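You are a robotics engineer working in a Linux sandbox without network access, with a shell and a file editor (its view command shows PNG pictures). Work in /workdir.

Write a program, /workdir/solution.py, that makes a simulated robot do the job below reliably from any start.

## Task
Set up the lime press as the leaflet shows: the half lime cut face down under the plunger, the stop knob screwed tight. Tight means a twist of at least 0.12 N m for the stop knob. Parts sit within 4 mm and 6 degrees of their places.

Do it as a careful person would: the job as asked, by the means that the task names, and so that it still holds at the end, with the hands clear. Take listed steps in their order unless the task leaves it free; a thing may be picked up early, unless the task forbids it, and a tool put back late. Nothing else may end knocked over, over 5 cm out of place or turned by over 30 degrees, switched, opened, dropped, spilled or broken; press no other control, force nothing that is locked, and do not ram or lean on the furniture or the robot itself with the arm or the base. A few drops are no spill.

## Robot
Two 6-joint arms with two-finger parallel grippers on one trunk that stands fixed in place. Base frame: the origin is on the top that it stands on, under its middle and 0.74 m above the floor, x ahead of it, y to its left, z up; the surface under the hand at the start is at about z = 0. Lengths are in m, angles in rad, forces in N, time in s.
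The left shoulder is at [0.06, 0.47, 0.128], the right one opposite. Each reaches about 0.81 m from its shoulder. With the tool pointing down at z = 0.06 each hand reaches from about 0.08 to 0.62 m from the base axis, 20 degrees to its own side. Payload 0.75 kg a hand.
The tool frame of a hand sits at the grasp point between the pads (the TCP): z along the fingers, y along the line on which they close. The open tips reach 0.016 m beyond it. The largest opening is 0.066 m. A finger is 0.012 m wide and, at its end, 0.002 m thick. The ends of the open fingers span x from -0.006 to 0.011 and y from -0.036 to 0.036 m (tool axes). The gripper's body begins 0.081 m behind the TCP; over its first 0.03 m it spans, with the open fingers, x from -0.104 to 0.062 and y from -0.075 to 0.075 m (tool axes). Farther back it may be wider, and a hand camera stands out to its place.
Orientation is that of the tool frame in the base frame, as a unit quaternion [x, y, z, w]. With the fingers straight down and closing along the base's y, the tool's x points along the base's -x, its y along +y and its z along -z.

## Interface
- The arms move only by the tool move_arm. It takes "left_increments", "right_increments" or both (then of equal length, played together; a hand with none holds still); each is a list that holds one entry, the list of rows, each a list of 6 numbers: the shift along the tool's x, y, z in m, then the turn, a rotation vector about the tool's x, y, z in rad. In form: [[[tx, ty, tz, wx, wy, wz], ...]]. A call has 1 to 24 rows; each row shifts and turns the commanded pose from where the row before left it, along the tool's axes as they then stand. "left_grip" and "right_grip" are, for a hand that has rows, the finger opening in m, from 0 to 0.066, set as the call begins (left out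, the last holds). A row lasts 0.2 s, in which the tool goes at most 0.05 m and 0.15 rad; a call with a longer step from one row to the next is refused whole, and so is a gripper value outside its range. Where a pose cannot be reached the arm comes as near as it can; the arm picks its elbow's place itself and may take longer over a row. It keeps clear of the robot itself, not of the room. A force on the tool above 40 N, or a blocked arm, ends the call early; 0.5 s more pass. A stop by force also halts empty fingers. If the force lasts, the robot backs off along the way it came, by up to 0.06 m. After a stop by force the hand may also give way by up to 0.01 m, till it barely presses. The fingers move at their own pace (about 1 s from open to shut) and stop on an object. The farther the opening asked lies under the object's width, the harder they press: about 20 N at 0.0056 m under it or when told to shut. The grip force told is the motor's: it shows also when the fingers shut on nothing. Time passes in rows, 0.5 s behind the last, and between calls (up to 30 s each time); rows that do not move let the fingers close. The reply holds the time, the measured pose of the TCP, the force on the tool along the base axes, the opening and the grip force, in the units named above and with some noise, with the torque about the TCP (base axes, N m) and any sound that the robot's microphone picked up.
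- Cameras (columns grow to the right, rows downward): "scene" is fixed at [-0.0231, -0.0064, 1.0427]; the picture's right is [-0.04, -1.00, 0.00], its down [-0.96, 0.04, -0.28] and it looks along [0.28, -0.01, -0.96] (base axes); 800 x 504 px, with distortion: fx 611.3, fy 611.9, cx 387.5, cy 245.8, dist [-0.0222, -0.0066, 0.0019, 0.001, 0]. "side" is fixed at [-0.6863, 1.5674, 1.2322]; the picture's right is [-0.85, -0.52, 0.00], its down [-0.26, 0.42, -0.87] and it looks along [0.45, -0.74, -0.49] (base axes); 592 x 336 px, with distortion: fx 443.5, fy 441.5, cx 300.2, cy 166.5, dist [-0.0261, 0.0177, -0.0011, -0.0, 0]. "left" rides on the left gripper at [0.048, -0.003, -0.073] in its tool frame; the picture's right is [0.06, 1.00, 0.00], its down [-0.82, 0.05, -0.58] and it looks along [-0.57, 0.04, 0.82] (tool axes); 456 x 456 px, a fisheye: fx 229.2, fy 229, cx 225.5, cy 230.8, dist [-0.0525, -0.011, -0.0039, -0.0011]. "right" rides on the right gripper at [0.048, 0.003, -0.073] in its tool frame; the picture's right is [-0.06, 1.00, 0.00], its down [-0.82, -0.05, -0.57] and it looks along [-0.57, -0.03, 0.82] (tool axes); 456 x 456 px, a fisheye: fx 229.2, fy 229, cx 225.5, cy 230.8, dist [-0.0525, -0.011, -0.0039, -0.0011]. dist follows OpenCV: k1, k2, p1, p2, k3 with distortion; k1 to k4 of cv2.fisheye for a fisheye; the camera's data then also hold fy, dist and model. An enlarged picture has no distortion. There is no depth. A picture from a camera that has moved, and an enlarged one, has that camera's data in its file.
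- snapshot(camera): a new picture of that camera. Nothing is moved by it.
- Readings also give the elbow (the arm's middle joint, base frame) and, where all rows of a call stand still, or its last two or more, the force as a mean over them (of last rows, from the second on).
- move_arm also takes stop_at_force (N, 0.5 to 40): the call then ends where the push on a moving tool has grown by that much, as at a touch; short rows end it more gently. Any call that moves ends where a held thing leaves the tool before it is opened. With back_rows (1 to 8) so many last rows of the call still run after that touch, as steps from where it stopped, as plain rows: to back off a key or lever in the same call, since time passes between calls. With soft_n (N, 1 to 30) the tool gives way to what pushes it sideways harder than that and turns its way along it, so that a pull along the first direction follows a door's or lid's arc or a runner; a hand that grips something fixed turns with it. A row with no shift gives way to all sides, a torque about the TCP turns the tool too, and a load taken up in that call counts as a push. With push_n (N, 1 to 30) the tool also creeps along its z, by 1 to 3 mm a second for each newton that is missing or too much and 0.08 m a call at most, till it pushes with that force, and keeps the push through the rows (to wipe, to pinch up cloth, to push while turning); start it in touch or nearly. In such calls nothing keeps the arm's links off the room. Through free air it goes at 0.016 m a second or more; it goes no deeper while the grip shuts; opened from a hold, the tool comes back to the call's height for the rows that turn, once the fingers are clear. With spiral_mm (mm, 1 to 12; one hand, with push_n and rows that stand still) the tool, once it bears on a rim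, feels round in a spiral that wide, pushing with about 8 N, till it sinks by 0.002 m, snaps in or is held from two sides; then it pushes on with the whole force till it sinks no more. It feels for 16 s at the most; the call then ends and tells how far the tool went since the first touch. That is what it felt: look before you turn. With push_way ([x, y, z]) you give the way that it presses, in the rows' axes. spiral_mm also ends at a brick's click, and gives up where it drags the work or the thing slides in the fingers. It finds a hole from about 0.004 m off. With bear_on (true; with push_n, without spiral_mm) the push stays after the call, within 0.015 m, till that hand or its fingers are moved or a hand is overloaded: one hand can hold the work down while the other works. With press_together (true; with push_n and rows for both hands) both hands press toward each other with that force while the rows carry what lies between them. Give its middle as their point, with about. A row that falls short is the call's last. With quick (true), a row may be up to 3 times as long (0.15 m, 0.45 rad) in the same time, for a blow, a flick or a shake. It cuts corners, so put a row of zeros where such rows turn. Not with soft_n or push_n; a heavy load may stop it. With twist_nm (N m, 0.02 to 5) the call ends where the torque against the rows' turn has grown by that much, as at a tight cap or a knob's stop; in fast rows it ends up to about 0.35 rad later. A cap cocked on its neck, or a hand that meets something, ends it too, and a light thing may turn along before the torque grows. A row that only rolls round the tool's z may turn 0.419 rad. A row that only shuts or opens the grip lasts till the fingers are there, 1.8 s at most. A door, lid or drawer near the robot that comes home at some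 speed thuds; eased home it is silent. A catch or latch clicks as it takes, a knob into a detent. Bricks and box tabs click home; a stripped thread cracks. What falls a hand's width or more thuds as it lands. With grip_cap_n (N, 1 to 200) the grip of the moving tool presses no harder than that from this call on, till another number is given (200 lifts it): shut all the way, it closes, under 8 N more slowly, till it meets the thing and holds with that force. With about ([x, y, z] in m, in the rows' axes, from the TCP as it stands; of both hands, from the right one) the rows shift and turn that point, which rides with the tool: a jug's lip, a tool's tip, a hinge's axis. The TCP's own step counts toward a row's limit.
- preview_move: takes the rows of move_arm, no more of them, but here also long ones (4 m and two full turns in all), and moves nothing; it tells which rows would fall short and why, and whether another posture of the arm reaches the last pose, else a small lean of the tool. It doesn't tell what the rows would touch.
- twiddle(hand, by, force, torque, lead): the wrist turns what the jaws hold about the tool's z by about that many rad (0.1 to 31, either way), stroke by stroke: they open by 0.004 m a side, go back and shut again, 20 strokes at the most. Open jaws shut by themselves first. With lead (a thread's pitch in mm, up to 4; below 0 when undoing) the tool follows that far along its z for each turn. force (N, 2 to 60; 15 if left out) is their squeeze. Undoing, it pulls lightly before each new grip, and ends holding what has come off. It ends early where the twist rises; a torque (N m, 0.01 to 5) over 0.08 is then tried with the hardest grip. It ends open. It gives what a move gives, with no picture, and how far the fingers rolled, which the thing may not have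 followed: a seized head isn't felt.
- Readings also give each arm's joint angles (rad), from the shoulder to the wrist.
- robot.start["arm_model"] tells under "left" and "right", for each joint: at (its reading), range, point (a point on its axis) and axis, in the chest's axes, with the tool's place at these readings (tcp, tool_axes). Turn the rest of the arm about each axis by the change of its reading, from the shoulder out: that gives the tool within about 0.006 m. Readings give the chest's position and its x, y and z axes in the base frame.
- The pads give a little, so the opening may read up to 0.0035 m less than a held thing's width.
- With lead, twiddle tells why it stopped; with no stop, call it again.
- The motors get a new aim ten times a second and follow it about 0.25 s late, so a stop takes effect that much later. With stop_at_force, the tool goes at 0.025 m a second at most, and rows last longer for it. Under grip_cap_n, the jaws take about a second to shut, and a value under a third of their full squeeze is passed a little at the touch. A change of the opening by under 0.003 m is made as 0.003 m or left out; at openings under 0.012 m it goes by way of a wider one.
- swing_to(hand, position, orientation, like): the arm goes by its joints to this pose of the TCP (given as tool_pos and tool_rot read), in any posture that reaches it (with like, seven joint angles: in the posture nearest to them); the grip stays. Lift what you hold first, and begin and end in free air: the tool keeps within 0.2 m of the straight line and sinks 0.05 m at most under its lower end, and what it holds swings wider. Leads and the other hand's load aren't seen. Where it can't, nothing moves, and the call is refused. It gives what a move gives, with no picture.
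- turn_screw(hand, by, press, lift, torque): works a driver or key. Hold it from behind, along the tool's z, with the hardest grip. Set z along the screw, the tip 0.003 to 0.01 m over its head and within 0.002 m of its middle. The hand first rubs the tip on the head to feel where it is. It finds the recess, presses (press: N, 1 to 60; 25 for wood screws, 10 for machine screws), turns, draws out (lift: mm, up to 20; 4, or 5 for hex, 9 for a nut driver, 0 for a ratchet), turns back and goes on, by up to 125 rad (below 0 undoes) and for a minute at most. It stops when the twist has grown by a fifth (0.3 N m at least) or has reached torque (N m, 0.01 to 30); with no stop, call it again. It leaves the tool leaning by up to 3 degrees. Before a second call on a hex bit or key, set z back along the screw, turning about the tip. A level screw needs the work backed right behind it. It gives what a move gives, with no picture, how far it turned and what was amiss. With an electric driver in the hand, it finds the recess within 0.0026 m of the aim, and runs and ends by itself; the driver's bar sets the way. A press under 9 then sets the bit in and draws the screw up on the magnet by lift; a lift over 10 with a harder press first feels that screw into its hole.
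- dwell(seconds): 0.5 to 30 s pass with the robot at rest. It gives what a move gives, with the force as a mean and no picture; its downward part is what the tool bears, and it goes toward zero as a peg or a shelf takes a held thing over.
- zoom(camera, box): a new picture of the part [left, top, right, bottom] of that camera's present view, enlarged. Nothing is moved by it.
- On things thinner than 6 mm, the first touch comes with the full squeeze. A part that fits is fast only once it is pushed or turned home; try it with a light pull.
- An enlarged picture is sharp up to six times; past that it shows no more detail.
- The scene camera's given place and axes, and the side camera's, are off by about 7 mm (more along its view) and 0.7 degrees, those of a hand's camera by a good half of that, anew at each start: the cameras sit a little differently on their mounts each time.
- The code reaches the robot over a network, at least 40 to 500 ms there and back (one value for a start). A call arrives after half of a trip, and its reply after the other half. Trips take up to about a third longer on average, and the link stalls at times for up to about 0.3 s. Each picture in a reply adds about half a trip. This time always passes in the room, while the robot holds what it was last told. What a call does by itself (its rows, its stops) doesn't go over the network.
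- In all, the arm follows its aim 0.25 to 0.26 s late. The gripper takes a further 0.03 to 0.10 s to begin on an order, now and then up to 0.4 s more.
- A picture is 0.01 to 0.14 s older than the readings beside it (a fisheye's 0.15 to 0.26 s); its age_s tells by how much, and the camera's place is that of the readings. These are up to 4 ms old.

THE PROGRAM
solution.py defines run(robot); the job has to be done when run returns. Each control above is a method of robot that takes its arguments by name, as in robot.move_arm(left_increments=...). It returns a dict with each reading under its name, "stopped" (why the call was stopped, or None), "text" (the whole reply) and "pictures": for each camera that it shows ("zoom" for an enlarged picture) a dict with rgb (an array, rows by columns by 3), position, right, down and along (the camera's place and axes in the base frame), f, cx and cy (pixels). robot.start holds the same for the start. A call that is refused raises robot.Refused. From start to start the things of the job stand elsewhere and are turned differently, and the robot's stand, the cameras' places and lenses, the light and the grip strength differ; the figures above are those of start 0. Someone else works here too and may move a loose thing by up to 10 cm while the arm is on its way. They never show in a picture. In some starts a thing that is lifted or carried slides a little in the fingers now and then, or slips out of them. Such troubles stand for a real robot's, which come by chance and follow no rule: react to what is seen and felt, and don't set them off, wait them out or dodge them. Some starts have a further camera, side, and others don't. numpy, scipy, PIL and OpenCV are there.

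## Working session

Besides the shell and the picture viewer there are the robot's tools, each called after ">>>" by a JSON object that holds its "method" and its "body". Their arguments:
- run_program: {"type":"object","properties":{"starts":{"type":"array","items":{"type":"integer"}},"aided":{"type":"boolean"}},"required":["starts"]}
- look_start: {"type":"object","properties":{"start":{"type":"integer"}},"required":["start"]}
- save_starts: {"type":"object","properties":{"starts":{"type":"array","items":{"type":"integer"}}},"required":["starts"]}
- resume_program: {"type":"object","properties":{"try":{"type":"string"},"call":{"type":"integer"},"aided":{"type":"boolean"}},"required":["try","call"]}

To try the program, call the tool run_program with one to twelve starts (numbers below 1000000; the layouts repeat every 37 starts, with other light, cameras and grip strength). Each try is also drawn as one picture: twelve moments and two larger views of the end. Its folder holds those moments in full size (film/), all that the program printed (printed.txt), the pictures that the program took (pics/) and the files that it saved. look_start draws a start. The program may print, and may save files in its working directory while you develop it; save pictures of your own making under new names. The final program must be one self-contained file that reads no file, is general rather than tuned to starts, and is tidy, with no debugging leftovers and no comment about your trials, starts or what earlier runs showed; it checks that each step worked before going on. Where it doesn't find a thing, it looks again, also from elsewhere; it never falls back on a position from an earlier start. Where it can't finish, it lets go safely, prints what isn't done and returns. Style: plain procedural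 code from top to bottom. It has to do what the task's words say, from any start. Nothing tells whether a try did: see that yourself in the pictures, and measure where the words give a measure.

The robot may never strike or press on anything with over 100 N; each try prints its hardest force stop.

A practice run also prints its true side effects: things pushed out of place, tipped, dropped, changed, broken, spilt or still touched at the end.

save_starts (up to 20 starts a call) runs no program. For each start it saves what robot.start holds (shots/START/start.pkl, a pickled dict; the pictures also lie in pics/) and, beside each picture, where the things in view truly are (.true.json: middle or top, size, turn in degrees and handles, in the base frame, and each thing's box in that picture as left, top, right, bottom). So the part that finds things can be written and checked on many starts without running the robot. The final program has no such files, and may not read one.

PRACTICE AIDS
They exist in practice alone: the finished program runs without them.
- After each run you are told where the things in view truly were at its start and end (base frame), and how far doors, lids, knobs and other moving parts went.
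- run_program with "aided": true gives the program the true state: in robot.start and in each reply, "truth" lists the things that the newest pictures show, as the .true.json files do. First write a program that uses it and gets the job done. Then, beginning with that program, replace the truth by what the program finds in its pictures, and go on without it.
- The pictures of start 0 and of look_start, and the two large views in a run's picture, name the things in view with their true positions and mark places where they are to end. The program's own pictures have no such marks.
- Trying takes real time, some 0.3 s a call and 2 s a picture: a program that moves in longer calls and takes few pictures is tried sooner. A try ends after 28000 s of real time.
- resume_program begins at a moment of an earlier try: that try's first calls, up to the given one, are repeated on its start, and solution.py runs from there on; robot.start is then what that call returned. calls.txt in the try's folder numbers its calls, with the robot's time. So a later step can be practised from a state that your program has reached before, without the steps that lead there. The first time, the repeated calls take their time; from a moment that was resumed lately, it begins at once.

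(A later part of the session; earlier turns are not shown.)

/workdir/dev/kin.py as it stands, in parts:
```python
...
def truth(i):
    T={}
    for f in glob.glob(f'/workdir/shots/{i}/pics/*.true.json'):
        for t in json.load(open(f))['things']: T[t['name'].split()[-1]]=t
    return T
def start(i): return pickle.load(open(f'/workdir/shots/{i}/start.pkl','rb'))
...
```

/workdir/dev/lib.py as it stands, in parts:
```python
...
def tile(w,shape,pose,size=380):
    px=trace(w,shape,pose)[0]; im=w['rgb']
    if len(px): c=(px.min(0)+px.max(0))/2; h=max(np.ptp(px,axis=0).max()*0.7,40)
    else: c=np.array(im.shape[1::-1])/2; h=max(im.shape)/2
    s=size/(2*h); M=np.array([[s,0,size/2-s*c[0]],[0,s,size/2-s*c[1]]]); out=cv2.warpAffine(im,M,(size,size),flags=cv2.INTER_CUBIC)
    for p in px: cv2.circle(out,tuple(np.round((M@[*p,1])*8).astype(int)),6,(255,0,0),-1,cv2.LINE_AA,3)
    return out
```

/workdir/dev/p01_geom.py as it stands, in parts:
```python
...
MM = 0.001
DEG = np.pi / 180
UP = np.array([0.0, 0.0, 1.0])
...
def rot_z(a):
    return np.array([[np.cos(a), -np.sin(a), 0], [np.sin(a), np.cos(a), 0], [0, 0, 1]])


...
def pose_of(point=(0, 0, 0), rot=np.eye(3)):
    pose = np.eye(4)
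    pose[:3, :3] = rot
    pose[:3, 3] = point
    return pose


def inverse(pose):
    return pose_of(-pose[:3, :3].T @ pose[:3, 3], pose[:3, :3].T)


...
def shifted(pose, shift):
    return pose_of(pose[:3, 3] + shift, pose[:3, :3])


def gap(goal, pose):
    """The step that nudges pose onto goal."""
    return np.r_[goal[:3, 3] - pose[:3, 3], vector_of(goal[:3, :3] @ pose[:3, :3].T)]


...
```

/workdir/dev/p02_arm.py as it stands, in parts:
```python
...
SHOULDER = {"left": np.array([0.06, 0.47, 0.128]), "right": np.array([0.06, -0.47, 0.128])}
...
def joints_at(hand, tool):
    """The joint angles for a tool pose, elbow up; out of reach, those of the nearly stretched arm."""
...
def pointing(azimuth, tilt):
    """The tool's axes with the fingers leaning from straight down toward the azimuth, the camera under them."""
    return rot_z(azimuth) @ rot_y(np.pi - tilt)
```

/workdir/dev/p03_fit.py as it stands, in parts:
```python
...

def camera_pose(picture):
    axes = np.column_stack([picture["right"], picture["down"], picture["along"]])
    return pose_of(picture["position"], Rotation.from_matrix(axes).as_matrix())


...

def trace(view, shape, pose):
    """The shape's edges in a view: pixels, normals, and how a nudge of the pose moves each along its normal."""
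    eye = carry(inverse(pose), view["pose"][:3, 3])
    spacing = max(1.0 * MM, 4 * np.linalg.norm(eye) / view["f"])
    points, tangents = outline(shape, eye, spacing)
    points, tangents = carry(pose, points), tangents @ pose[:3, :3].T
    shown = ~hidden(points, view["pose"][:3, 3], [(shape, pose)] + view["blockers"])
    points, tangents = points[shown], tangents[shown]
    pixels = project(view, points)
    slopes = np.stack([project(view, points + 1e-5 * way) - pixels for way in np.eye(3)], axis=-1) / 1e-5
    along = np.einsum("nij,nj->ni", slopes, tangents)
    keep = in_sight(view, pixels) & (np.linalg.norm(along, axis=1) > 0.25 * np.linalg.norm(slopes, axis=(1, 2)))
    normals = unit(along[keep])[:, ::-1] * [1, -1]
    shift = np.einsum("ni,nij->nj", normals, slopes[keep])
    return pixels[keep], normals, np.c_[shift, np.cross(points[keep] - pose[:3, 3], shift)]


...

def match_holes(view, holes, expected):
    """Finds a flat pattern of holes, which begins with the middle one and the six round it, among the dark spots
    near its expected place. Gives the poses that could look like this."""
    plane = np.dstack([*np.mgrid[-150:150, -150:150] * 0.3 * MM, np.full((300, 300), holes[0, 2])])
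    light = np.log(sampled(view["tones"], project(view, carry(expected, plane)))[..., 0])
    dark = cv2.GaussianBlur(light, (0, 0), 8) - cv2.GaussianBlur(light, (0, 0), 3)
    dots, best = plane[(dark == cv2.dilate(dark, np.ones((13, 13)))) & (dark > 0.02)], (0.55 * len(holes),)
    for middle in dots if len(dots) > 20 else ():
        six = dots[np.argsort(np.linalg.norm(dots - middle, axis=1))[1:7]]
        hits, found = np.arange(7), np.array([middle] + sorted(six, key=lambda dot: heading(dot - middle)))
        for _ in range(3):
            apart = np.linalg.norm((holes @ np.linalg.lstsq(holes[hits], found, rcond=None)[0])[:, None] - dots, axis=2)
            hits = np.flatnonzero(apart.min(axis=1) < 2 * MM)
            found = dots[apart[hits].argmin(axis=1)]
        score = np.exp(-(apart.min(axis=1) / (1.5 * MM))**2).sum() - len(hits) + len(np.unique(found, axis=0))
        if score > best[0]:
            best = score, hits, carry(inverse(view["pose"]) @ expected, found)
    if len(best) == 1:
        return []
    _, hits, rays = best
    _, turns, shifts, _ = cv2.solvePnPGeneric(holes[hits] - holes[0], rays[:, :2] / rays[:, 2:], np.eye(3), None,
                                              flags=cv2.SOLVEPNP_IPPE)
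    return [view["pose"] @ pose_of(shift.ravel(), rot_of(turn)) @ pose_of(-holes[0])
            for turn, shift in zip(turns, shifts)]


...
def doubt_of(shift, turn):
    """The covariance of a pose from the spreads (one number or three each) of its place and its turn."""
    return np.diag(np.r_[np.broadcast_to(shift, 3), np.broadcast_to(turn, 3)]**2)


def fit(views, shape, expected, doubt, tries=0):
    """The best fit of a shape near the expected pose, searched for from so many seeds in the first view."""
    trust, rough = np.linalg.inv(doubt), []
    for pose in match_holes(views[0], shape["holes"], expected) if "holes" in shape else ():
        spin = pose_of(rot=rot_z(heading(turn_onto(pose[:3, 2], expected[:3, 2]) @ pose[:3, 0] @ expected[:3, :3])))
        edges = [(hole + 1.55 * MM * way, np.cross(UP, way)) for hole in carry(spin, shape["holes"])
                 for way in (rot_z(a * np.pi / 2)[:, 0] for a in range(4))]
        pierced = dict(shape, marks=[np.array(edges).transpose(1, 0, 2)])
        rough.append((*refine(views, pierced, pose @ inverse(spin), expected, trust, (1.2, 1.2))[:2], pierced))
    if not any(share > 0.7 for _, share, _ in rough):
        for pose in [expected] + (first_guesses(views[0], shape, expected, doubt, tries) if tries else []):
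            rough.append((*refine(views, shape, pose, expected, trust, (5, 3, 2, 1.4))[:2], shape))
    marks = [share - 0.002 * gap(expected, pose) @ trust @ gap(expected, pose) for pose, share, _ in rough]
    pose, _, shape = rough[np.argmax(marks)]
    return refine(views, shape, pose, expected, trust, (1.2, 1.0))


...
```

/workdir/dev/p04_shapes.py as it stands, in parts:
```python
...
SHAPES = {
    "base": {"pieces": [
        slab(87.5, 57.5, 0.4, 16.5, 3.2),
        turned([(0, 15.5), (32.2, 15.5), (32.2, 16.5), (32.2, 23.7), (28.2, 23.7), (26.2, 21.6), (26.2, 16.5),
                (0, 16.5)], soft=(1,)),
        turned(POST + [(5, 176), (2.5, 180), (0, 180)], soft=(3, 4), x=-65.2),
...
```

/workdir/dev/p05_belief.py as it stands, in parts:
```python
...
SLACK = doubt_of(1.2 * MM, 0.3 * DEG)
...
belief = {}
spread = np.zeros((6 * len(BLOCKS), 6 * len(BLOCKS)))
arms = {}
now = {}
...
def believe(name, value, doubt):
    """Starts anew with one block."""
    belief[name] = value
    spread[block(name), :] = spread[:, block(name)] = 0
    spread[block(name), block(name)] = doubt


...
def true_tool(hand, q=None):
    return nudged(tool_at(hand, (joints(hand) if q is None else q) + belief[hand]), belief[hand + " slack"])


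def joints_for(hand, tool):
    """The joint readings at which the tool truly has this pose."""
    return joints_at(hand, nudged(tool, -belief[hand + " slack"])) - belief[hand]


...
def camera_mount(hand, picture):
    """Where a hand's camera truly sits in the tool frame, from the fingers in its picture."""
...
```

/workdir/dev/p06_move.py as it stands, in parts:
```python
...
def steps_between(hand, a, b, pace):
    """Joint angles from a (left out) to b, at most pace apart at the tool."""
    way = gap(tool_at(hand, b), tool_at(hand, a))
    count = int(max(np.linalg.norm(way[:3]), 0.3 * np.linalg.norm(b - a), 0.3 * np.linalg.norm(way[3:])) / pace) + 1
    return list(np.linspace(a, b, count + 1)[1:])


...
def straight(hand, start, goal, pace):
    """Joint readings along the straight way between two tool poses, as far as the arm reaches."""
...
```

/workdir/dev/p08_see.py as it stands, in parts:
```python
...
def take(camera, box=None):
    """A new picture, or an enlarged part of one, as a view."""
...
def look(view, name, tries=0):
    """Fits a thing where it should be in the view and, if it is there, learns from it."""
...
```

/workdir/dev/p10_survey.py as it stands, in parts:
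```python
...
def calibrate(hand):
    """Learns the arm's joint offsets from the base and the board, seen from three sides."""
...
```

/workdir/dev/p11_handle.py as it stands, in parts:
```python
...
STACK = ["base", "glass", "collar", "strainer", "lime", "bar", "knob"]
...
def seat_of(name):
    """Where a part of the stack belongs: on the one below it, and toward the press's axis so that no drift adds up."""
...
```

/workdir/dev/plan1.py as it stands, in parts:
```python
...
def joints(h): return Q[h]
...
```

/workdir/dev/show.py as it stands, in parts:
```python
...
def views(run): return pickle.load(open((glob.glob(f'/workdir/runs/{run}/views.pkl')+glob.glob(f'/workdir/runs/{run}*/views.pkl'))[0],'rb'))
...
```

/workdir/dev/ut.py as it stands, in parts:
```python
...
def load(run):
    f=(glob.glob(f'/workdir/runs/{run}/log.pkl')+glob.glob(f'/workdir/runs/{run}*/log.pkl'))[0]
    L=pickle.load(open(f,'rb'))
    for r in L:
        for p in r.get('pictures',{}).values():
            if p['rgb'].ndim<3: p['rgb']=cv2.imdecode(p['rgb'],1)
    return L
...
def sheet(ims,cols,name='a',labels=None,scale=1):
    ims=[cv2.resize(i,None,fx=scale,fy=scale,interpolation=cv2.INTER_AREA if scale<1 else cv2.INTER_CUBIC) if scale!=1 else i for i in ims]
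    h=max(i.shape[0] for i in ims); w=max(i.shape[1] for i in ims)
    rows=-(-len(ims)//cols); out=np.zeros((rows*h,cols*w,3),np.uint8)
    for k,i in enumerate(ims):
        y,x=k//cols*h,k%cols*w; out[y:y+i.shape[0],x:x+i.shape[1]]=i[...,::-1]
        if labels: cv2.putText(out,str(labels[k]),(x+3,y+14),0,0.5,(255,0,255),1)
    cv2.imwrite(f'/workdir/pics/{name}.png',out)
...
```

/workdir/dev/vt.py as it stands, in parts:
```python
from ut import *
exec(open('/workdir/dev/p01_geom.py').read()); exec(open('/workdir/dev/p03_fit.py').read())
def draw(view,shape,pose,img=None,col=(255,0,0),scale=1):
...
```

```bash
cd /workdir/dev; cat > a6.py <<'E'
exec(open('/workdir/dev/lib.py').read())
for h in SHOULDER: belief[h]=np.zeros(6); belief[h+' slack']=np.zeros(6)
Z=[]
for i in sorted(int(d.split('/')[-1]) for d in glob.glob('/workdir/shots/*')):
    now['reading']=pickle.load(open(f'/workdir/shots/{i}/start.pkl','rb'))
    for hand in SHOULDER:
        side = np.sign(SHOULDER[hand][1])
        goal = pose_of((0.3, 0.43 * side, 0.38), pointing(-15 * DEG * side, 12 * DEG))
        tool=true_tool(hand)
        p=straight(hand,tool,shifted(tool, max(0.29 - tool[2, 3], 0.01) * UP),20*MM)
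        p2=straight(hand,true_tool(hand,p[-1]),goal,25*MM)
        J=steps_between(hand,p[-1],joints_for(hand,goal),25*MM); P=np.array([true_tool(hand,q)[:3,3] for q in J])
        top=true_tool(hand,p[-1])[2,3]
        Z.append((hand=='left',*tool[:3,3],top,P[:,2].min()-top,P[:,0].max(),P[:,0].max()-tool[0,3],np.abs(P[:,1]).max()))
        if np.linalg.norm(gap(goal,true_tool(hand,p2[-1])))>0.01 or top<0.285: print(i,hand,tool[:3,3]/MM,joints(hand).round(2).tolist(),true_tool(hand,p[-1])[:3,3]/MM,true_tool(hand,p2[-1])[:3,3]/MM, P[:4]/MM)
Z=np.array(Z)
for l in (0,1): print(Z[Z[:,0]==l].min(0)/MM,Z[Z[:,0]==l].max(0)/MM)
d='/workdir/runs/081_start556/pics/'
sheet([cv2.imread(d+'%03d_left.png'%k)[...,::-1] for k in (0,267,271,275,279,282)],3,scale=0.9)
E
python3 a6.py
```

```text
0 left [343.4  78.4 221.2] [-0.94, 0.48, 0.91, -0.0, 1.77, -0.94] [343.4  78.4 272.8] [300. 430. 380.] [[351.8  94.6 282.6]
 [359.3 111.1 292. ]
 [365.6 128.  301. ]
 [371.  145.1 309.6]]
1 left [286.8  27.1 257.9] [-1.1, 0.65, 0.48, -0.0, 2.03, -1.09] [286.8  27.1 257.9] [300. 430. 380.] [[299.3  41.7 267.7]
 [310.9  56.8 277.2]
 [321.5  72.6 286.4]
 [331.1  88.8 295.1]]
6 left [350.6  35.7 220.1] [-0.98, 0.75, 0.43, -0.0, 1.98, -0.97] [350.   36.6 219.5] [300. 430. 380.] [[359.9  52.4 231.9]
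 [368.8  68.7 244. ]
 [376.7  85.4 255.7]
 [383.4 102.6 266.9]]
9 left [288.8   8.9 220.7] [-1.11, 0.67, 0.57, -0.0, 1.91, -1.11] [288.8   8.9 220.7] [300. 430. 380.] [[302.6  24.6 232.6]
 [315.4  41.  244.2]
 [327.   58.1 255.4]
 [337.5  75.8 266.1]]
10 left [345.1  72.5 220.5] [-0.95, 0.51, 0.86, -0.0, 1.79, -0.94] [345.1  72.5 255.3] [300. 430. 380.] [[354.   89.8 266.2]
 [361.9 107.4 276.8]
 [368.5 125.5 286.9]
 [374.  143.8 296.5]]
19 left [288.5  -4.7 220.2] [-1.12, 0.83, 0.28, -0.0, 2.05, -1.12] [286.7  -0.9 217.9] [300. 430. 380.] [[300.3  13.5 229.5]
 [312.9  28.6 240.8]
 [324.5  44.4 251.7]
 [335.2  60.7 262.3]]
20 left [349.5  45.7 220.9] [-0.97, 0.66, 0.59, -0.0, 1.9, -0.97] [349.5  45.7 220.9] [300. 430. 380.] [[359.1  62.2 233.2]
 [367.6  79.1 245.2]
 [375.1  96.5 256.7]
 [381.4 114.3 267.8]]
22 left [287.6  -6.1 220.5] [-1.12, 0.86, 0.22, -0.0, 2.08, -1.12] [285.6  -1.9 217.9] [300. 430. 380.] [[299.3  12.5 229.6]
 [312.   27.6 240.9]
 [323.7  43.4 251.8]
 [334.4  59.8 262.4]]
23 left [350.   39.1 220.9] [-0.98, 0.72, 0.5, -0.0, 1.95, -0.97] [350.   39.1 220.9] [300. 430. 380.] [[360.1  55.5 233.6]
 [369.1  72.6 246. ]
 [377.   90.1 257.8]
 [383.7 108.  269.3]]
25 left [350.1  43.7 220.9] [-0.97, 0.68, 0.56, 0.0, 1.92, -0.97] [350.1  43.7 220.9] [300. 430. 380.] [[359.8  60.2 233.4]
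 [368.5  77.2 245.4]
 [376.1  94.6 257. ]
 [382.5 112.4 268.2]]
27 left [288.1   3.5 220.7] [-1.12, 0.71, 0.5, -0.0, 1.94, -1.11] [288.1   3.5 220.7] [300. 430. 380.] [[301.8  18.5 232.5]
 [314.5  34.3 243.9]
 [326.2  50.7 254.9]
 [336.8  67.7 265.6]]
29 left [288.1  15.6 221. ] [-1.11, 0.63, 0.66, -0.0, 1.87, -1.1] [288.1  15.6 238.2] [300. 430. 380.] [[301.1  30.5 249. ]
 [313.2  46.  259.4]
 [324.3  62.1 269.5]
 [334.3  78.8 279.2]]
30 left [288.6   6.3 220.4] [-1.11, 0.69, 0.54, 0.0, 1.92, -1.11] [288.6   6.3 220.4] [300. 430. 380.] [[302.1  21.4 232. ]
 [314.6  37.1 243.3]
 [326.1  53.6 254.2]
 [336.5  70.5 264.7]]
32 left [288.9  -3.4 223.6] [-1.12, 0.79, 0.34, 0.0, 2.01, -1.12] [287.5  -0.5 221.8] [300. 430. 380.] [[301.5  14.5 233.7]
 [314.5  30.3 245.2]
 [326.4  46.8 256.3]
 [337.2  63.9 267.1]]
35 left [351.7  33.4 223.3] [-0.98, 0.78, 0.37, -0.0, 2.0, -0.98] [350.2  35.7 221.7] [300. 430. 380.] [[360.1  51.5 234.1]
 [369.   67.9 246. ]
 [376.8  84.8 257.6]
 [383.6 102.  268.7]]
36 left [350.2  41.9 220.7] [-0.98, 0.69, 0.54, 0.0, 1.92, -0.97] [350.2  41.9 220.7] [300. 430. 380.] [[360.1  58.4 233.3]
 [368.8  75.4 245.4]
 [376.5  92.9 257.1]
 [383.  110.8 268.4]]
200 left [288.5   0.9 220.5] [-1.12, 0.74, 0.45, -0.0, 1.97, -1.11] [288.3   1.4 220.2] [300. 430. 380.] [[302.2  16.3 232.1]
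 [315.   32.1 243.7]
 [326.9  48.5 254.9]
 [337.6  65.5 265.8]]
202 left [347.7  58.3 242.3] [-0.96, 0.64, 0.56, 0.0, 1.96, -0.96] [347.7  58.3 242.3] [300. 430. 380.] [[357.1  75.1 253.9]
 [365.3  92.4 265.2]
 [372.5 110.1 275.9]
 [378.5 128.2 286.3]]
205 left [350.5  30.  220.4] [-0.99, 0.84, 0.25, -0.0, 2.06, -0.98] [348.   33.7 217.9] [300. 430. 380.] [[358.2  49.5 230.5]
 [367.3  65.9 242.6]
 [375.3  82.7 254.4]
 [382.3 100.  265.7]]
206 left [288.1  -1.2 220.5] [-1.12, 0.77, 0.4, -0.0, 1.99, -1.12] [287.3   0.5 219.4] [300. 430. 380.] [[300.8  14.9 231. ]
 [313.3  30.  242.2]
 [324.9  45.7 253.1]
 [335.4  62.  263.6]]
208 left [287.1  16.9 220.6] [-1.11, 0.61, 0.68, -0.0, 1.86, -1.1] [287.1  16.9 237.9] [300. 430. 380.] [[300.6  32.4 249. ]
 [313.   48.6 259.7]
 [324.3  65.4 270.1]
 [334.5  82.8 280. ]]
210 left [288.   21.7 220.8] [-1.1, 0.59, 0.73, -0.0, 1.84, -1.09] [288.   21.7 238.1] [300. 430. 380.] [[301.1  37.2 248.9]
 [313.2  53.4 259.4]
 [324.2  70.2 269.5]
 [334.1  87.4 279.2]]
211 left [288.6  -0.6 220.5] [-1.12, 0.76, 0.41, 0.0, 1.98, -1.11] [287.9   0.8 219.7] [300. 430. 380.] [[301.9  15.7 231.6]
 [314.8  31.4 243.2]
 [326.7  47.9 254.5]
 [337.4  64.9 265.4]]
212 left [287.1  18.3 221.2] [-1.1, 0.6, 0.7, -0.0, 1.86, -1.1] [287.1  18.3 238.4] [300. 430. 380.] [[300.5  33.8 249.4]
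 [312.8  50.  260. ]
 [324.   66.8 270.2]
 [334.1  84.2 280. ]]
213 left [288.4   0.3 220.2] [-1.12, 0.75, 0.43, 0.0, 1.98, -1.11] [287.9   1.2 219.6] [300. 430. 380.] [[301.9  16.2 231.6]
 [314.8  31.9 243.2]
 [326.6  48.3 254.5]
 [337.4  65.3 265.3]]
214 left [288.3   8.8 220.7] [-1.11, 0.67, 0.58, 0.0, 1.91, -1.11] [288.3   8.8 220.7] [300. 430. 380.] [[302.2  24.5 232.6]
 [314.9  41.  244.1]
 [326.6  58.1 255.3]
 [337.1  75.7 266. ]]
217 left [288.6  -1.9 222.3] [-1.12, 0.77, 0.39, -0.0, 1.99, -1.12] [287.7  -0.  221.1] [300. 430. 380.] [[301.7  15.  233. ]
 [314.6  30.8 244.6]
 [326.5  47.2 255.8]
 [337.3  64.3 266.6]]
218 left [288.1  11.  220.7] [-1.11, 0.66, 0.61, 0.0, 1.9, -1.1] [288.1  11.  220.7] [300. 430. 380.] [[301.8  26.7 232.5]
 [314.5  43.1 243.9]
 [326.   60.2 254.9]
 [336.4  77.8 265.6]]
219 left [343.2  80.  221.4] [-0.94, 0.47, 0.92, -0.0, 1.77, -0.94] [343.2  80.  272.9] [300. 430. 380.] [[351.5  96.2 282.5]
 [358.8 112.7 291.8]
 [365.1 129.5 300.7]
 [370.4 146.6 309.2]]
220 left [348.5  54.  221.3] [-0.96, 0.61, 0.69, -0.0, 1.86, -0.96] [348.5  54.  238.5] [300. 430. 380.] [[357.7  70.2 249.9]
 [365.9  86.9 261. ]
 [373.  104.  271.6]
 [379.  121.4 281.9]]
221 left [349.9  42.6 220.5] [-0.97, 0.69, 0.55, -0.0, 1.92, -0.97] [349.9  42.6 220.5] [300. 430. 380.] [[359.7  59.1 233. ]
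 [368.5  76.1 245.2]
 [376.1  93.5 256.9]
 [382.6 111.4 268.1]]
222 left [350.5  37.9 220.3] [-0.98, 0.73, 0.47, -0.0, 1.96, -0.97] [350.5  37.9 220.3] [300. 430. 380.] [[360.3  53.6 232.7]
 [369.1  69.9 244.7]
 [376.9  86.7 256.3]
 [383.6 103.8 267.4]]
228 left [350.   37.7 220.2] [-0.98, 0.73, 0.47, -0.0, 1.96, -0.97] [350.   37.7 220.2] [300. 430. 380.] [[359.8  53.4 232.6]
 [368.7  69.7 244.5]
 [376.4  86.5 256.1]
 [383.2 103.7 267.3]]
230 left [287.4  18.9 220.2] [-1.1, 0.61, 0.7, -0.0, 1.86, -1.1] [287.4  18.9 237.6] [300. 430. 380.] [[300.7  34.4 248.6]
 [313.   50.6 259.3]
 [324.2  67.4 269.5]
 [334.3  84.7 279.4]]
232 left [343.5  79.5 220.9] [-0.94, 0.48, 0.91, -0.0, 1.77, -0.94] [343.5  79.5 272.7] [300. 430. 380.] [[351.9  95.6 282.5]
 [359.2 112.2 291.9]
 [365.6 129.  300.8]
 [370.9 146.1 309.4]]
236 left [287.8   5.3 220.1] [-1.12, 0.7, 0.53, -0.0, 1.93, -1.11] [287.8   5.3 220.1] [300. 430. 380.] [[301.4  20.3 231.8]
 [314.   36.1 243.1]
 [325.6  52.5 254.1]
 [336.1  69.5 264.7]]
242 left [348.1  52.1 220.4] [-0.97, 0.62, 0.67, -0.0, 1.87, -0.96] [348.1  52.1 237.8] [300. 430. 380.] [[357.5  68.3 249.4]
 [365.8  85.  260.6]
 [373.1 102.1 271.4]
 [379.3 119.5 281.8]]
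245 left [287.8   4.2 220.9] [-1.12, 0.7, 0.52, -0.0, 1.94, -1.11] [287.8   4.2 220.9] [300. 430. 380.] [[301.5  19.2 232.6]
 [314.1  35.  243.9]
 [325.8  51.4 254.9]
 [336.3  68.4 265.5]]
247 left [348.8  51.5 220.8] [-0.97, 0.63, 0.66, 0.0, 1.87, -0.96] [348.8  51.5 238.1] [300. 430. 380.] [[358.2  67.7 249.8]
 [366.6  84.4 261. ]
 [373.9 101.5 271.9]
 [380.1 119.  282.3]]
249 left [288.5  -7.4 213.5] [-1.12, 0.88, 0.2, -0.0, 2.08, -1.12] [286.5  -3.2 211. ] [300. 430. 380.] [[300.2  11.2 223. ]
 [313.   26.3 234.6]
 [324.8  42.  245.9]
 [335.6  58.4 256.8]]
251 left [288.6   8.6 221. ] [-1.11, 0.67, 0.57, 0.0, 1.91, -1.11] [288.6   8.6 221. ] [300. 430. 380.] [[302.5  24.3 232.9]
 [315.2  40.8 244.4]
 [326.9  57.9 255.6]
 [337.4  75.6 266.4]]
252 left [351.5  30.3 220. ] [-0.99, 0.85, 0.25, 0.0, 2.06, -0.98] [349.   34.  217.5] [300. 430. 380.] [[359.1  49.8 230.1]
 [368.2  66.2 242.3]
 [376.2  83.1 254.1]
 [383.1 100.3 265.4]]
254 left [289.   -3.7 223.4] [-1.12, 0.79, 0.34, 0.0, 2.01, -1.12] [287.6  -0.7 221.5] [300. 430. 380.] [[301.6  14.3 233.4]
 [314.6  30.1 245. ]
 [326.5  46.6 256.1]
 [337.3  63.7 266.9]]
257 left [285.   44.3 259.8] [-1.08, 0.53, 0.69, -0.0, 1.94, -1.08] [285.   44.3 274.9] [300. 430. 380.] [[297.1  59.2 283.8]
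 [308.2  74.7 292.3]
 [318.3  90.6 300.5]
 [327.4 107.  308.4]]
258 left [349.2  47.2 220.7] [-0.97, 0.65, 0.61, -0.0, 1.89, -0.96] [349.2  47.2 220.7] [300. 430. 380.] [[359.1  64.4 233.5]
 [367.8  82.1 245.8]
 [375.4 100.3 257.7]
 [381.8 118.8 269.1]]
259 left [287.8  16.2 220.9] [-1.1, 0.62, 0.67, -0.0, 1.87, -1.1] [287.8  16.2 238.2] [300. 430. 380.] [[300.8  31.1 248.9]
 [312.8  46.6 259.2]
 [323.8  62.8 269.3]
 [333.8  79.4 278.9]]
474 left [288.7   1.3 220.8] [-1.12, 0.74, 0.45, 0.0, 1.97, -1.11] [288.6   1.6 220.6] [300. 430. 380.] [[302.5  16.5 232.6]
 [315.3  32.2 244.1]
 [327.1  48.6 255.3]
 [337.8  65.7 266.1]]
517 left [341.9  85.  255.9] [-0.94, 0.5, 0.76, 0.0, 1.9, -0.93] [341.9  85.  273. ] [300. 430. 380.] [[350.3 101.8 282.7]
 [357.6 119.  292.1]
 [363.8 136.5 301.1]
 [369.  154.1 309.7]]
518 left [342.3  82.5 221.1] [-0.94, 0.46, 0.94, -0.0, 1.75, -0.94] [342.3  82.5 272.8] [300. 430. 380.] [[350.8  99.4 282.7]
 [358.2 116.7 292.2]
 [364.6 134.2 301.3]
 [369.8 152.  309.9]]
526 left [288.    1.1 220.2] [-1.12, 0.74, 0.46, 0.0, 1.96, -1.11] [287.9   1.3 220.1] [300. 430. 380.] [[301.9  16.2 232. ]
 [314.8  31.9 243.6]
 [326.6  48.3 254.9]
 [337.3  65.3 265.7]]
550 left [288.5  -6.6 215.9] [-1.12, 0.88, 0.2, 0.0, 2.09, -1.12] [286.5  -2.4 213.4] [300. 430. 380.] [[300.2  12.  225.2]
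 [312.9  27.1 236.7]
 [324.7  42.8 247.9]
 [335.4  59.2 258.7]]
556 left [287.8  13.5 220.5] [-1.11, 0.64, 0.64, -0.0, 1.88, -1.1] [287.8  13.5 220.5] [300. 430. 380.] [[301.4  29.2 232.2]
 [313.9  45.6 243.4]
 [325.3  62.6 254.4]
 [335.5  80.1 264.9]]
[   0.   253.2 -481.   221.   290.     1.6  300.   -16.1  430. ] [   0.   422.5 -143.9  352.9  362.9   19.2  409.1   46.8  469.9]
[1000.   273.    -7.4  202.8  211.     7.5  341.4  -14.4  430. ] [1000.   397.   471.2  298.   308.    17.5  401.4   94.4  462.3]
```

```bash
cd /workdir; cat > solution.py <<'E'
def run(robot):
    r = robot.start
    print(r["stopped"], r["left_force"], r["left_joint angles"], r["left_tool_pos"])
    p = r["left_tool_pos"]
    r = robot.swing_to(hand="left", position=[p[0] - 0.02, p[1] + 0.045, p[2] + 0.02], orientation=r["left_tool_rot"], like=r["left_joint angles"])
    print(r["stopped"], r["left_force"], r["left_joint angles"], r["left_tool_pos"])
E
```

```text
(no output)
```

>>> {"method": "resume_program", "body": {"try": "081_start550", "call": 2}}

```text
start 550: the program ran to its end; ended at 6 s after 1 calls; force stops 2, the hardest at 40 N; side effects: none; picture: runs/083_start550/film.png
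truly, at the start (base frame, m): lime press base middle [0.247, 0.012, 0.092], turned 31.0 degrees; juice glass middle [0.254, -0.148, 0.036], turned 176.0 degrees; drip collar middle [0.433, -0.099, 0.011], turned 28.0 degrees; pip strainer middle [0.342, -0.427, 0.017], turned 146.0 degrees; half lime middle [0.176, -0.15, 0.013], turned -133.0 degrees; plunger bar middle [0.482, -0.287, 0.038], turned 138.0 degrees; stop knob middle [0.37, -0.319, 0.024], turned -144.0 degrees; press board middle [0.343, -0.29, 0.005], turned -88.0 degrees; lime press leaflet middle [0.595, 0.026, 0.133], turned -90.0 degrees
truly, at the end (base frame, m): lime press base middle [0.247, 0.012, 0.092], turned 31.0 degrees; juice glass middle [0.254, -0.148, 0.036], turned 176.0 degrees; drip collar middle [0.433, -0.099, 0.011], turned 28.0 degrees; pip strainer middle [0.342, -0.427, 0.017], turned 146.0 degrees; half lime middle [0.176, -0.15, 0.013], turned -133.0 degrees; plunger bar middle [0.482, -0.287, 0.038], turned 138.0 degrees; stop knob middle [0.37, -0.319, 0.024], turned -144.0 degrees; press board middle [0.343, -0.29, 0.005], turned -88.0 degrees; lime press leaflet middle [0.595, 0.026, 0.133], turned -90.0 degrees
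stopped in row 4 (left hand): the force on the tool passed its limit at 40 N (the readings are from after the stop); the commanded pose is now the measured one [0.5, -1.1, 0.2] [1.119, 0.92, 0.0, 0.133, -0.007, 2.18, 1.11] [0.2872, 0.0052, 0.2121]
None [7.2, -14.8, 5.5] [1.117, 0.527, 0.0, 0.853, -0.005, 1.892, 1.11] [0.2675, 0.0477, 0.216]
```

View /workdir/pics/a.png

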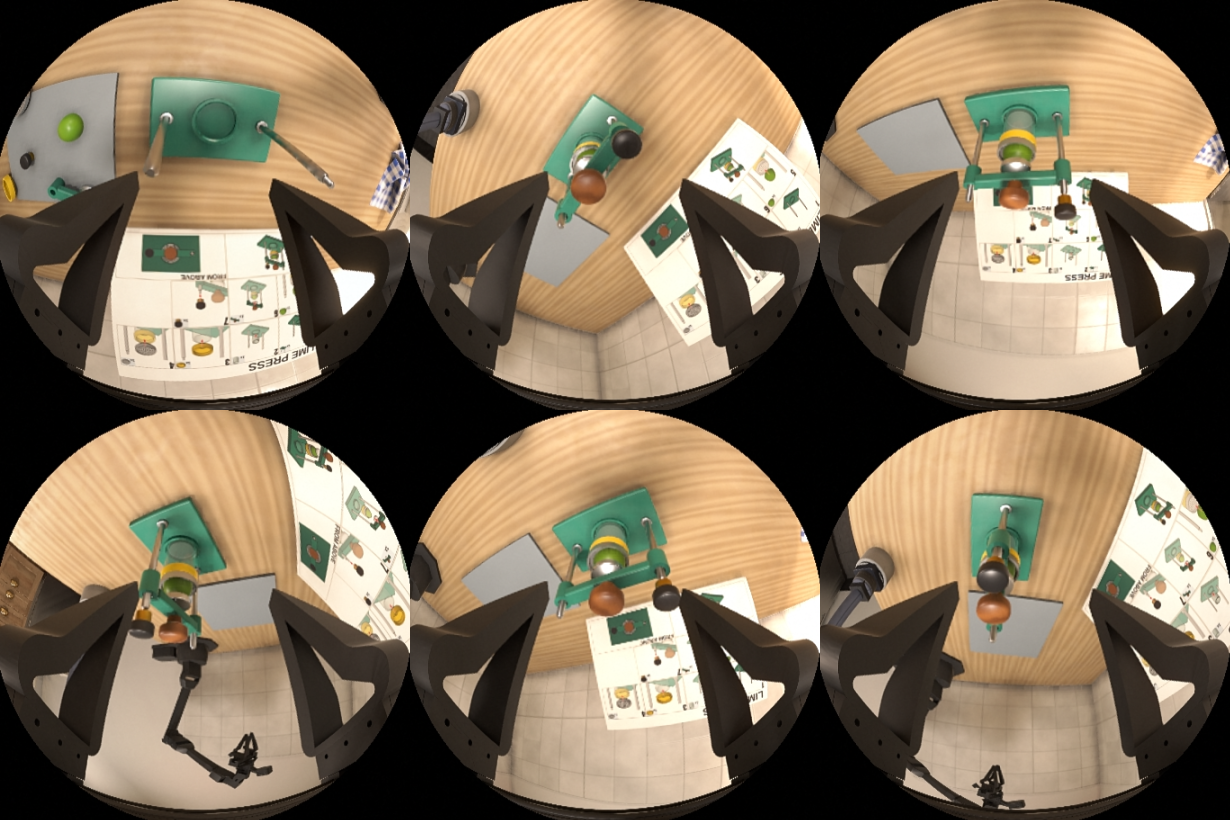

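```bash
cd /workdir/dev; cp clean_v6.py ../solution.py; cat > cal.py <<'E'
"""Offline replay of the calibrations of a try from its saved pictures."""
exec(open('/workdir/dev/lib.py').read())
import json,sys,os
def pic(f):
    j=json.load(open(f[:-3]+'json')); return dict(j,rgb=cv2.imread(f)[...,::-1].copy())
print(json.load(open('/workdir/runs/081_start556/pics/267_left.json')))
import inspect
s=open('p03_fit.py').read(); print(s[s.index('def fit('):]); print(s[s.index('def camera_pose('):][:1500])
E
python3 cal.py
```

```text
{'position': [0.2514, 0.145, 0.3842], 'right': [0.8336, 0.5523, 0.0034], 'down': [0.4517, -0.6855, 0.5711], 'along': [0.3177, -0.4746, -0.8209], 'f': 229.2, 'cx': 225.5, 'cy': 230.8, 'fy': 229.0, 'dist': [-0.0525, -0.011, -0.0039, -0.0011], 'model': 'fisheye', 'age_s': 0.187}
def fit(views, shape, expected, doubt, tries=0):
    """The best fit of a shape near the expected pose, searched for from so many seeds in the first view."""
    trust, rough = np.linalg.inv(doubt), []
    for pose in match_holes(views[0], shape["holes"], expected) if "holes" in shape else ():
        spin = pose_of(rot=rot_z(heading(turn_onto(pose[:3, 2], expected[:3, 2]) @ pose[:3, 0] @ expected[:3, :3])))
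        edges = [(hole + 1.55 * MM * way, np.cross(UP, way)) for hole in carry(spin, shape["holes"])
                 for way in (rot_z(a * np.pi / 2)[:, 0] for a in range(4))]
        pierced = dict(shape, marks=[np.array(edges).transpose(1, 0, 2)])
        rough.append((*refine(views, pierced, pose @ inverse(spin), expected, trust, (1.2, 1.2))[:2], pierced))
    if not any(share > 0.7 for _, share, _ in rough):
        for pose in [expected] + (first_guesses(views[0], shape, expected, doubt, tries) if tries else []):
            rough.append((*refine(views, shape, pose, expected, trust, (5, 3, 2, 1.4))[:2], shape))
    marks = [share - 0.002 * gap(expected, pose) @ trust @ gap(expected, pose) for pose, share, _ in rough]
    pose, _, shape = rough[np.argmax(marks)]
    return refine(views, shape, pose, expected, trust, (1.2, 1.0))


def support(view, shape, expected, doubt, tries):
    """How much of the best fit's outline speaks for it rather than against it, and that fit's pose."""
    pose, share, _ = fit([view], shape, expected, doubt, tries)
    return (share - 0.4) * len(trace(view, shape, pose)[0]), pose

def camera_pose(picture):
    axes = np.column_stack([picture["right"], picture["down"], picture["along"]])
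    return pose_of(picture["position"], Rotation.from_matrix(axes).as_matrix())


def view_of(picture, pose):
    """A picture with the pose of its camera, and its brightness and two colour contrasts."""
    view = dict(picture, pose=pose, blockers=[])
    red, green, blue = cv2.GaussianBlur(picture["rgb"].astype(np.float32), (0, 0), 0.9).transpose(2, 0, 1)
    view["tones"] = np.dstack([(red + green + blue) / 3 + 25, 2.0 * (green - red), 1.0 * (green - blue)])
    view["open"] = np.ones(red.shape, np.uint8)
    if picture.get("model") == "fisheye":
        rows, cols = np.indices(red.shape)
        view["open"][np.hypot(cols - picture["cx"], rows - picture["cy"]) > 0.47 * red.shape[1]] = 0
    return view


def project(view, points):
    p = carry(inverse(view["pose"]), points)
    x, y, z = p[..., 0], p[..., 1], p[..., 2]
    k = view.get("dist")
    if view.get("model") == "fisheye":
        radius = np.maximum(np.hypot(x, y), 1e-9)
        a = np.arctan2(radius, z)
        scale = a * (1 + k[0] * a**2 + k[1] * a**4 + k[2] * a**6 + k[3] * a**8) / radius
        x, y = x * scale, y * scale
    else:
        x, y = x / np.maximum(z, 1e-4), y / np.maximum(z, 1e-4)
        if k is not None:
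            rr = np.minimum(x * x + y * y, 2.0)
            scale = 1 + k[0] * rr + k[1] * rr**2 + k[4] * rr**3
            x, y = (x * scale + 2 * k[2] * x * y + k[3] * (rr + 2 * x *
```

```bash
cd /workdir/dev; cat > cal.py <<'E'
"""Offline replay of the calibrations of a try from its saved pictures."""
exec(open('/workdir/dev/lib.py').read())
import json,sys,os,time
from kin import truth
def pic(f):
    j=json.load(open(f[:-3]+'json')); return dict(j,rgb=cv2.imread(f)[...,::-1].copy())
Q={}
def joints(h): return Q[h]
def opening(h): return 0.066
S0=pickle.load(open('/workdir/shots/556/start.pkl','rb'))
def read_tool(S,h): return pose_of(S[h+'_tool_pos'],Rotation.from_quat(S[h+'_tool_rot']).as_matrix())
class Fake:
    def snapshot(s,camera):
        p=pic(s.files.pop(0)); Q[camera]=joints_at(camera,camera_pose(p)@inverse(s.nominal)); return {'pictures':{camera:p}}
def travel(*a): return True
def lookout(*a): return None
_fit=fit; TILES=[]; VERB=True
def fit(views,shape,expected,doubt,tries=0):
    r=_fit(views,shape,expected,doubt,tries); name=next((n for n,s in SHAPES.items() if s is shape),None)
    if name and VERB:
        g=gap(r[0],expected); print('  ',name,tries,'share %.2f'%r[1],'n',len(trace(views[0],shape,r[0])[0]),g[:3]/MM,g[3:]/DEG,'chi %.0f'%(g@np.linalg.inv(doubt)@g))
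        TILES.append(tile(views[0],shape,r[0],300))
    return r
def prepare(d,hand,S):
    T=truth(int(d.split('start')[1])%37); belief.clear(); spread[:]=0
    R=Fake(); R.files=sorted(glob.glob(d+'/pics/*_%s.png'%hand)); now.update(robot=R,room=[],placed=[])
    R.nominal=inverse(read_tool(S,hand))@camera_pose(S['pictures'][hand])
    offsets = np.diag([0.8, 1.2, 1.8, 4.5, 1.8, 4.0]) * DEG; offsets[0, 3] = -0.39 * offsets[3, 3]
    believe(hand,np.zeros(6),offsets@offsets.T); believe(hand+' slack',np.zeros(6),SLACK)
    arms.clear(); arms[hand]={'held':None,'mount':camera_mount(hand,R.snapshot(hand)['pictures'][hand])}
    if VERB: print('mount',gap(arms[hand]['mount'],R.nominal)/([MM]*3+[DEG]*3))
    for n in ('base','board'): believe(n,pose_of([*T[n]['centre'][:2],0],rot_z(T[n]['yaw']*DEG)),doubt_of((4*MM,4*MM,.1*MM),(.03*DEG,.03*DEG,.5*DEG)))
    if hand=='left':
        for n in STACK[1:]: believe(n,seat_of(n),doubt_of(MM,DEG))
    return R
if __name__=='__main__':
    R=prepare('/workdir/runs/081_start556','left',S0)
    print(calibrate('left'),belief['left']/DEG)
    sheet(TILES[:12],4)
E
python3 cal.py
```

```text
mount [ 1.8 -2.5  2.3 -0.2  0.   0.1]
   board 60 share 0.77 n 58 [ -3.1 -30.5  32.8] [-4.1  0.3 -0.5] chi 2
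   board 0 share 0.72 n 61 [11.3 -2.5 -0.8] [-0.1 -0.4  1.4] chi 0
   base 60 share 0.48 n 245 [-21.1   0.2   1.5] [-0.1  0.6 -0.3] chi 14
   board 60 share 0.93 n 96 [-15.   -9.8 -27.4] [ 0.1  1.2 -1.9] chi 15
   board 0 share 0.97 n 94 [-0.5  0.3 -0.4] [ 0.1 -0.  -0.1] chi 0
   base 60 share 0.48 n 314 [-0.5  9.6 -0.5] [-0.  -0.1 -0.1] chi 4
   board 60 share 0.13 n 62 [-0.2  0.2  1.1] [-0.1 -0.1 -0.2] chi 0
   base 60 share 0.26 n 253 [-11.7   3.3   2.7] [ 0.1  0.2 -0. ] chi 5
   board 60 share 0.32 n 61 [ 0.  -0.4  0.2] [ 0.  0. -0.] chi 0
   base 60 share 0.48 n 334 [-17.7  11.7   2.5] [ 0.1  0.1 -0.6] chi 18
   board 60 share 0.57 n 93 [ 1.2 -1.3  1.9] [-0.1  0.1 -0.1] chi 1
   base 60 share 0.29 n 220 [-11.7   6.3  -2.3] [0.3 0.  0.4] chi 6
False [-1.8 -0.9 -1.2  3.5  6.9  0.3]
```

```bash
cd /workdir/dev; cat > cal2.py <<'E'
__name__='x'; exec(open('cal.py').read())
R=prepare('/workdir/runs/081_start556','left',S0)
for k in range(5):
    b,s=dict(belief),spread.copy()
    v=take('left'); print(k)
    ok=look(v,'base',60)
    if ok: spread[:]=s; look(v,'base'); look(v,'board',60)
    print(ok,belief['left']/DEG); belief.update(b); spread[:]=s
E
python3 cal2.py
```

```text
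mount [ 1.8 -2.5  2.3 -0.2  0.   0.1]
0
   base 60 share 0.59 n 229 [-19.5 -33.    4.6] [-4.   2.1 -1.6] chi 4
False [0. 0. 0. 0. 0. 0.]
1
   base 60 share 0.62 n 356 [-32.9 -22.1  -8.2] [-2.6  4.9 -1.6] chi 5
   base 0 share 0.66 n 308 [ 1.2 -1.8 -1.2] [-0.3 -0.4 -0.2] chi 0
   board 60 share 0.92 n 97 [2.9 0.2 0. ] [-0.  -0.1  0.1] chi 0
True [-1.1  0.7  0.6  4.4  2.7 -1.2]
2
   base 60 share 0.63 n 262 [  2.8 -28.   18.8] [-4.7 -0.4 -0.2] chi 3
   base 0 share 0.64 n 288 [ 1.2 -1.7 -2. ] [-0.1 -0.2  0.4] chi 0
   board 60 share 0.78 n 64 [ 5.6 -0.8 -0.8] [ 0.1 -0.1  0.5] chi 1
True [-0.9  0.1 -0.4  4.   2.  -1.7]
3
   base 60 share 0.59 n 340 [-24.5 -31.1   5. ] [-3.9  3.2 -1.5] chi 3
False [0. 0. 0. 0. 0. 0.]
4
   base 60 share 0.77 n 133 [ -9.3 -33.5  15.1] [-4.4  1.2 -0.7] chi 3
   base 0 share 0.77 n 203 [ 1.2 -0.5 -0.3] [ 0.2 -0.8  0.3] chi 1
   board 60 share 0.95 n 97 [ 0.2 -2.5  3.9] [-0.6  0.1  0.4] chi 1
True [-0.9  0.6 -0.4  4.2  2.3 -1.2]
```

```bash
cd /workdir/dev; cat >> cal2.py <<'E'
sheet([TILES[k] for k in (0,2,5,7)],4)
E
python3 cal2.py >/dev/null; python3 - <<'E'
s=open('/workdir/dev/p03_fit.py').read(); print(s[s.index('def trace('):s.index('def match_holes(')])
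E
```

```text
def trace(view, shape, pose):
    """The shape's edges in a view: pixels, normals, and how a nudge of the pose moves each along its normal."""
    eye = carry(inverse(pose), view["pose"][:3, 3])
    spacing = max(1.0 * MM, 4 * np.linalg.norm(eye) / view["f"])
    points, tangents = outline(shape, eye, spacing)
    points, tangents = carry(pose, points), tangents @ pose[:3, :3].T
    shown = ~hidden(points, view["pose"][:3, 3], [(shape, pose)] + view["blockers"])
    points, tangents = points[shown], tangents[shown]
    pixels = project(view, points)
    slopes = np.stack([project(view, points + 1e-5 * way) - pixels for way in np.eye(3)], axis=-1) / 1e-5
    along = np.einsum("nij,nj->ni", slopes, tangents)
    keep = in_sight(view, pixels) & (np.linalg.norm(along, axis=1) > 0.25 * np.linalg.norm(slopes, axis=(1, 2)))
    normals = unit(along[keep])[:, ::-1] * [1, -1]
    shift = np.einsum("ni,nij->nj", normals, slopes[keep])
    return pixels[keep], normals, np.c_[shift, np.cross(points[keep] - pose[:3, 3], shift)]


def crossings(view, pixels, normals, reach, faint):
    """Offsets and strengths (0 to 1) of the picture's edges along each normal."""
    offsets = np.arange(-reach - 2, reach + 3)
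    line = pixels[:, None] + offsets[:, None] * normals[:, None]
    side = normals[:, None, ::-1] * [1, -1]
    tones = sum(sampled(view["tones"], line + s * side) for s in (-2, -1, 0, 1, 2)) / 5
    slope = np.linalg.norm(tones[:, 2:] - tones[:, :-2], axis=2) / 2
    before, here, after = slope[:, :-2], slope[:, 1:-1], slope[:, 2:]
    peak = (here > before) & (here >= after)
    places = offsets[2:-2] + np.where(peak, 0.5 * (after - before) / np.maximum(2 * here - before - after, 1e-9), 0)
    return places, peak * here**3 / (here**3 + (faint * tones[:, 2:-2, 0])**3)


def edge_maps(view, shrink, faint):
    """Edge strength for eight directions in a shrunk picture."""
    tones = cv2.resize(view["tones"], None, fx=1 / shrink, fy=1 / shrink, interpolation=cv2.INTER_AREA)
    tones = cv2.GaussianBlur(tones, (0, 0), 0.7)
    gx, gy = cv2.Sobel(tones, -1, 1, 0, scale=1 / 8), cv2.Sobel(tones, -1, 0, 1, scale=1 / 8)
    whole = np.sum(gx * gx + gy * gy, axis=2) + 1e-9
    maps = []
    for a in np.arange(8) * np.pi / 8:
        part = np.sum((gx * np.cos(a) + gy * np.sin(a))**2, axis=2)
        strength = ((part / whole)**3 * part / (part + (faint * tones[..., 0])**2)).astype(np.float32)
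        maps.append(cv2.GaussianBlur(strength, (0, 0), 0.8) - 0.7 * cv2.GaussianBlur(strength, (0, 0), 4))
    return np.array(maps)


def first_guesses(view, shape, expected, doubt, tries):
    """Poses drawn from the doubt, each shifted across the line of sight to where its outline best covers edges."""
    pixels = trace(view, shape, expected)[0]
    if len(pixels) < 12:
        return []
    across = view["pose"][:3, :2]
    slopes = (project(view, expected[:3, 3] + 1e-4 * across.T) - project(view, expected[:3, 3])).T / 1e-4
    shrink = max(1.0, np.ptp(pixels, axis=0).max() / 70)
    spread = np.sqrt(np.linalg.eigvalsh(slopes @ across.T @ doubt[:3, :3] @ across @ slopes.T)[-1])
    steps = int(min(2.5 * spread / shrink + 2, 45))
    maps = np.pad(edge_maps(view, shrink, 2 * shape.get("faint", 0.015)), [(0, 0)] + [(steps + 2, steps + 2)] * 2)
    draws = np.random.default_rng(0).multivariate_normal(np.zeros(6), doubt, tries)
    draws[0] = 0
    draws[:, :3] -= 0.6 * draws[:, :3] @ across @ across.T
    found = []
    for seed in (nudged(expected, draw) for draw in draws):
        spots, normals, _ = trace(view, shape, seed)
        ways = np.round(np.arctan2(normals[:, 1], normals[:, 0]) / (np.pi / 8)).astype(int) % 8
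        score = np.zeros((2 * steps + 1, 2 * steps + 1), np.float32)
        for way, (col, row) in zip(ways, np.round((spots + 0.5) / shrink + 1.5).astype(int)):
            score += maps[way, row:row + 2 * steps + 1, col:col + 2 * steps + 1]
        peaks = np.argwhere(score == cv2.dilate(score, np.ones((5, 5))))
        for row, col in peaks[np.argsort(-score[tuple(peaks.T)])[:2]]:
            shift = across @ np.linalg.solve(slopes, np.array([col - steps, row - steps]) * shrink)
            found.append((score[row, col] / max(len(spots), len(pixels)), shifted(seed, shift)))
    return [pose for _, pose in sorted(found, key=lambda pair: -pair[0])[:2 + tries // 6]]
```

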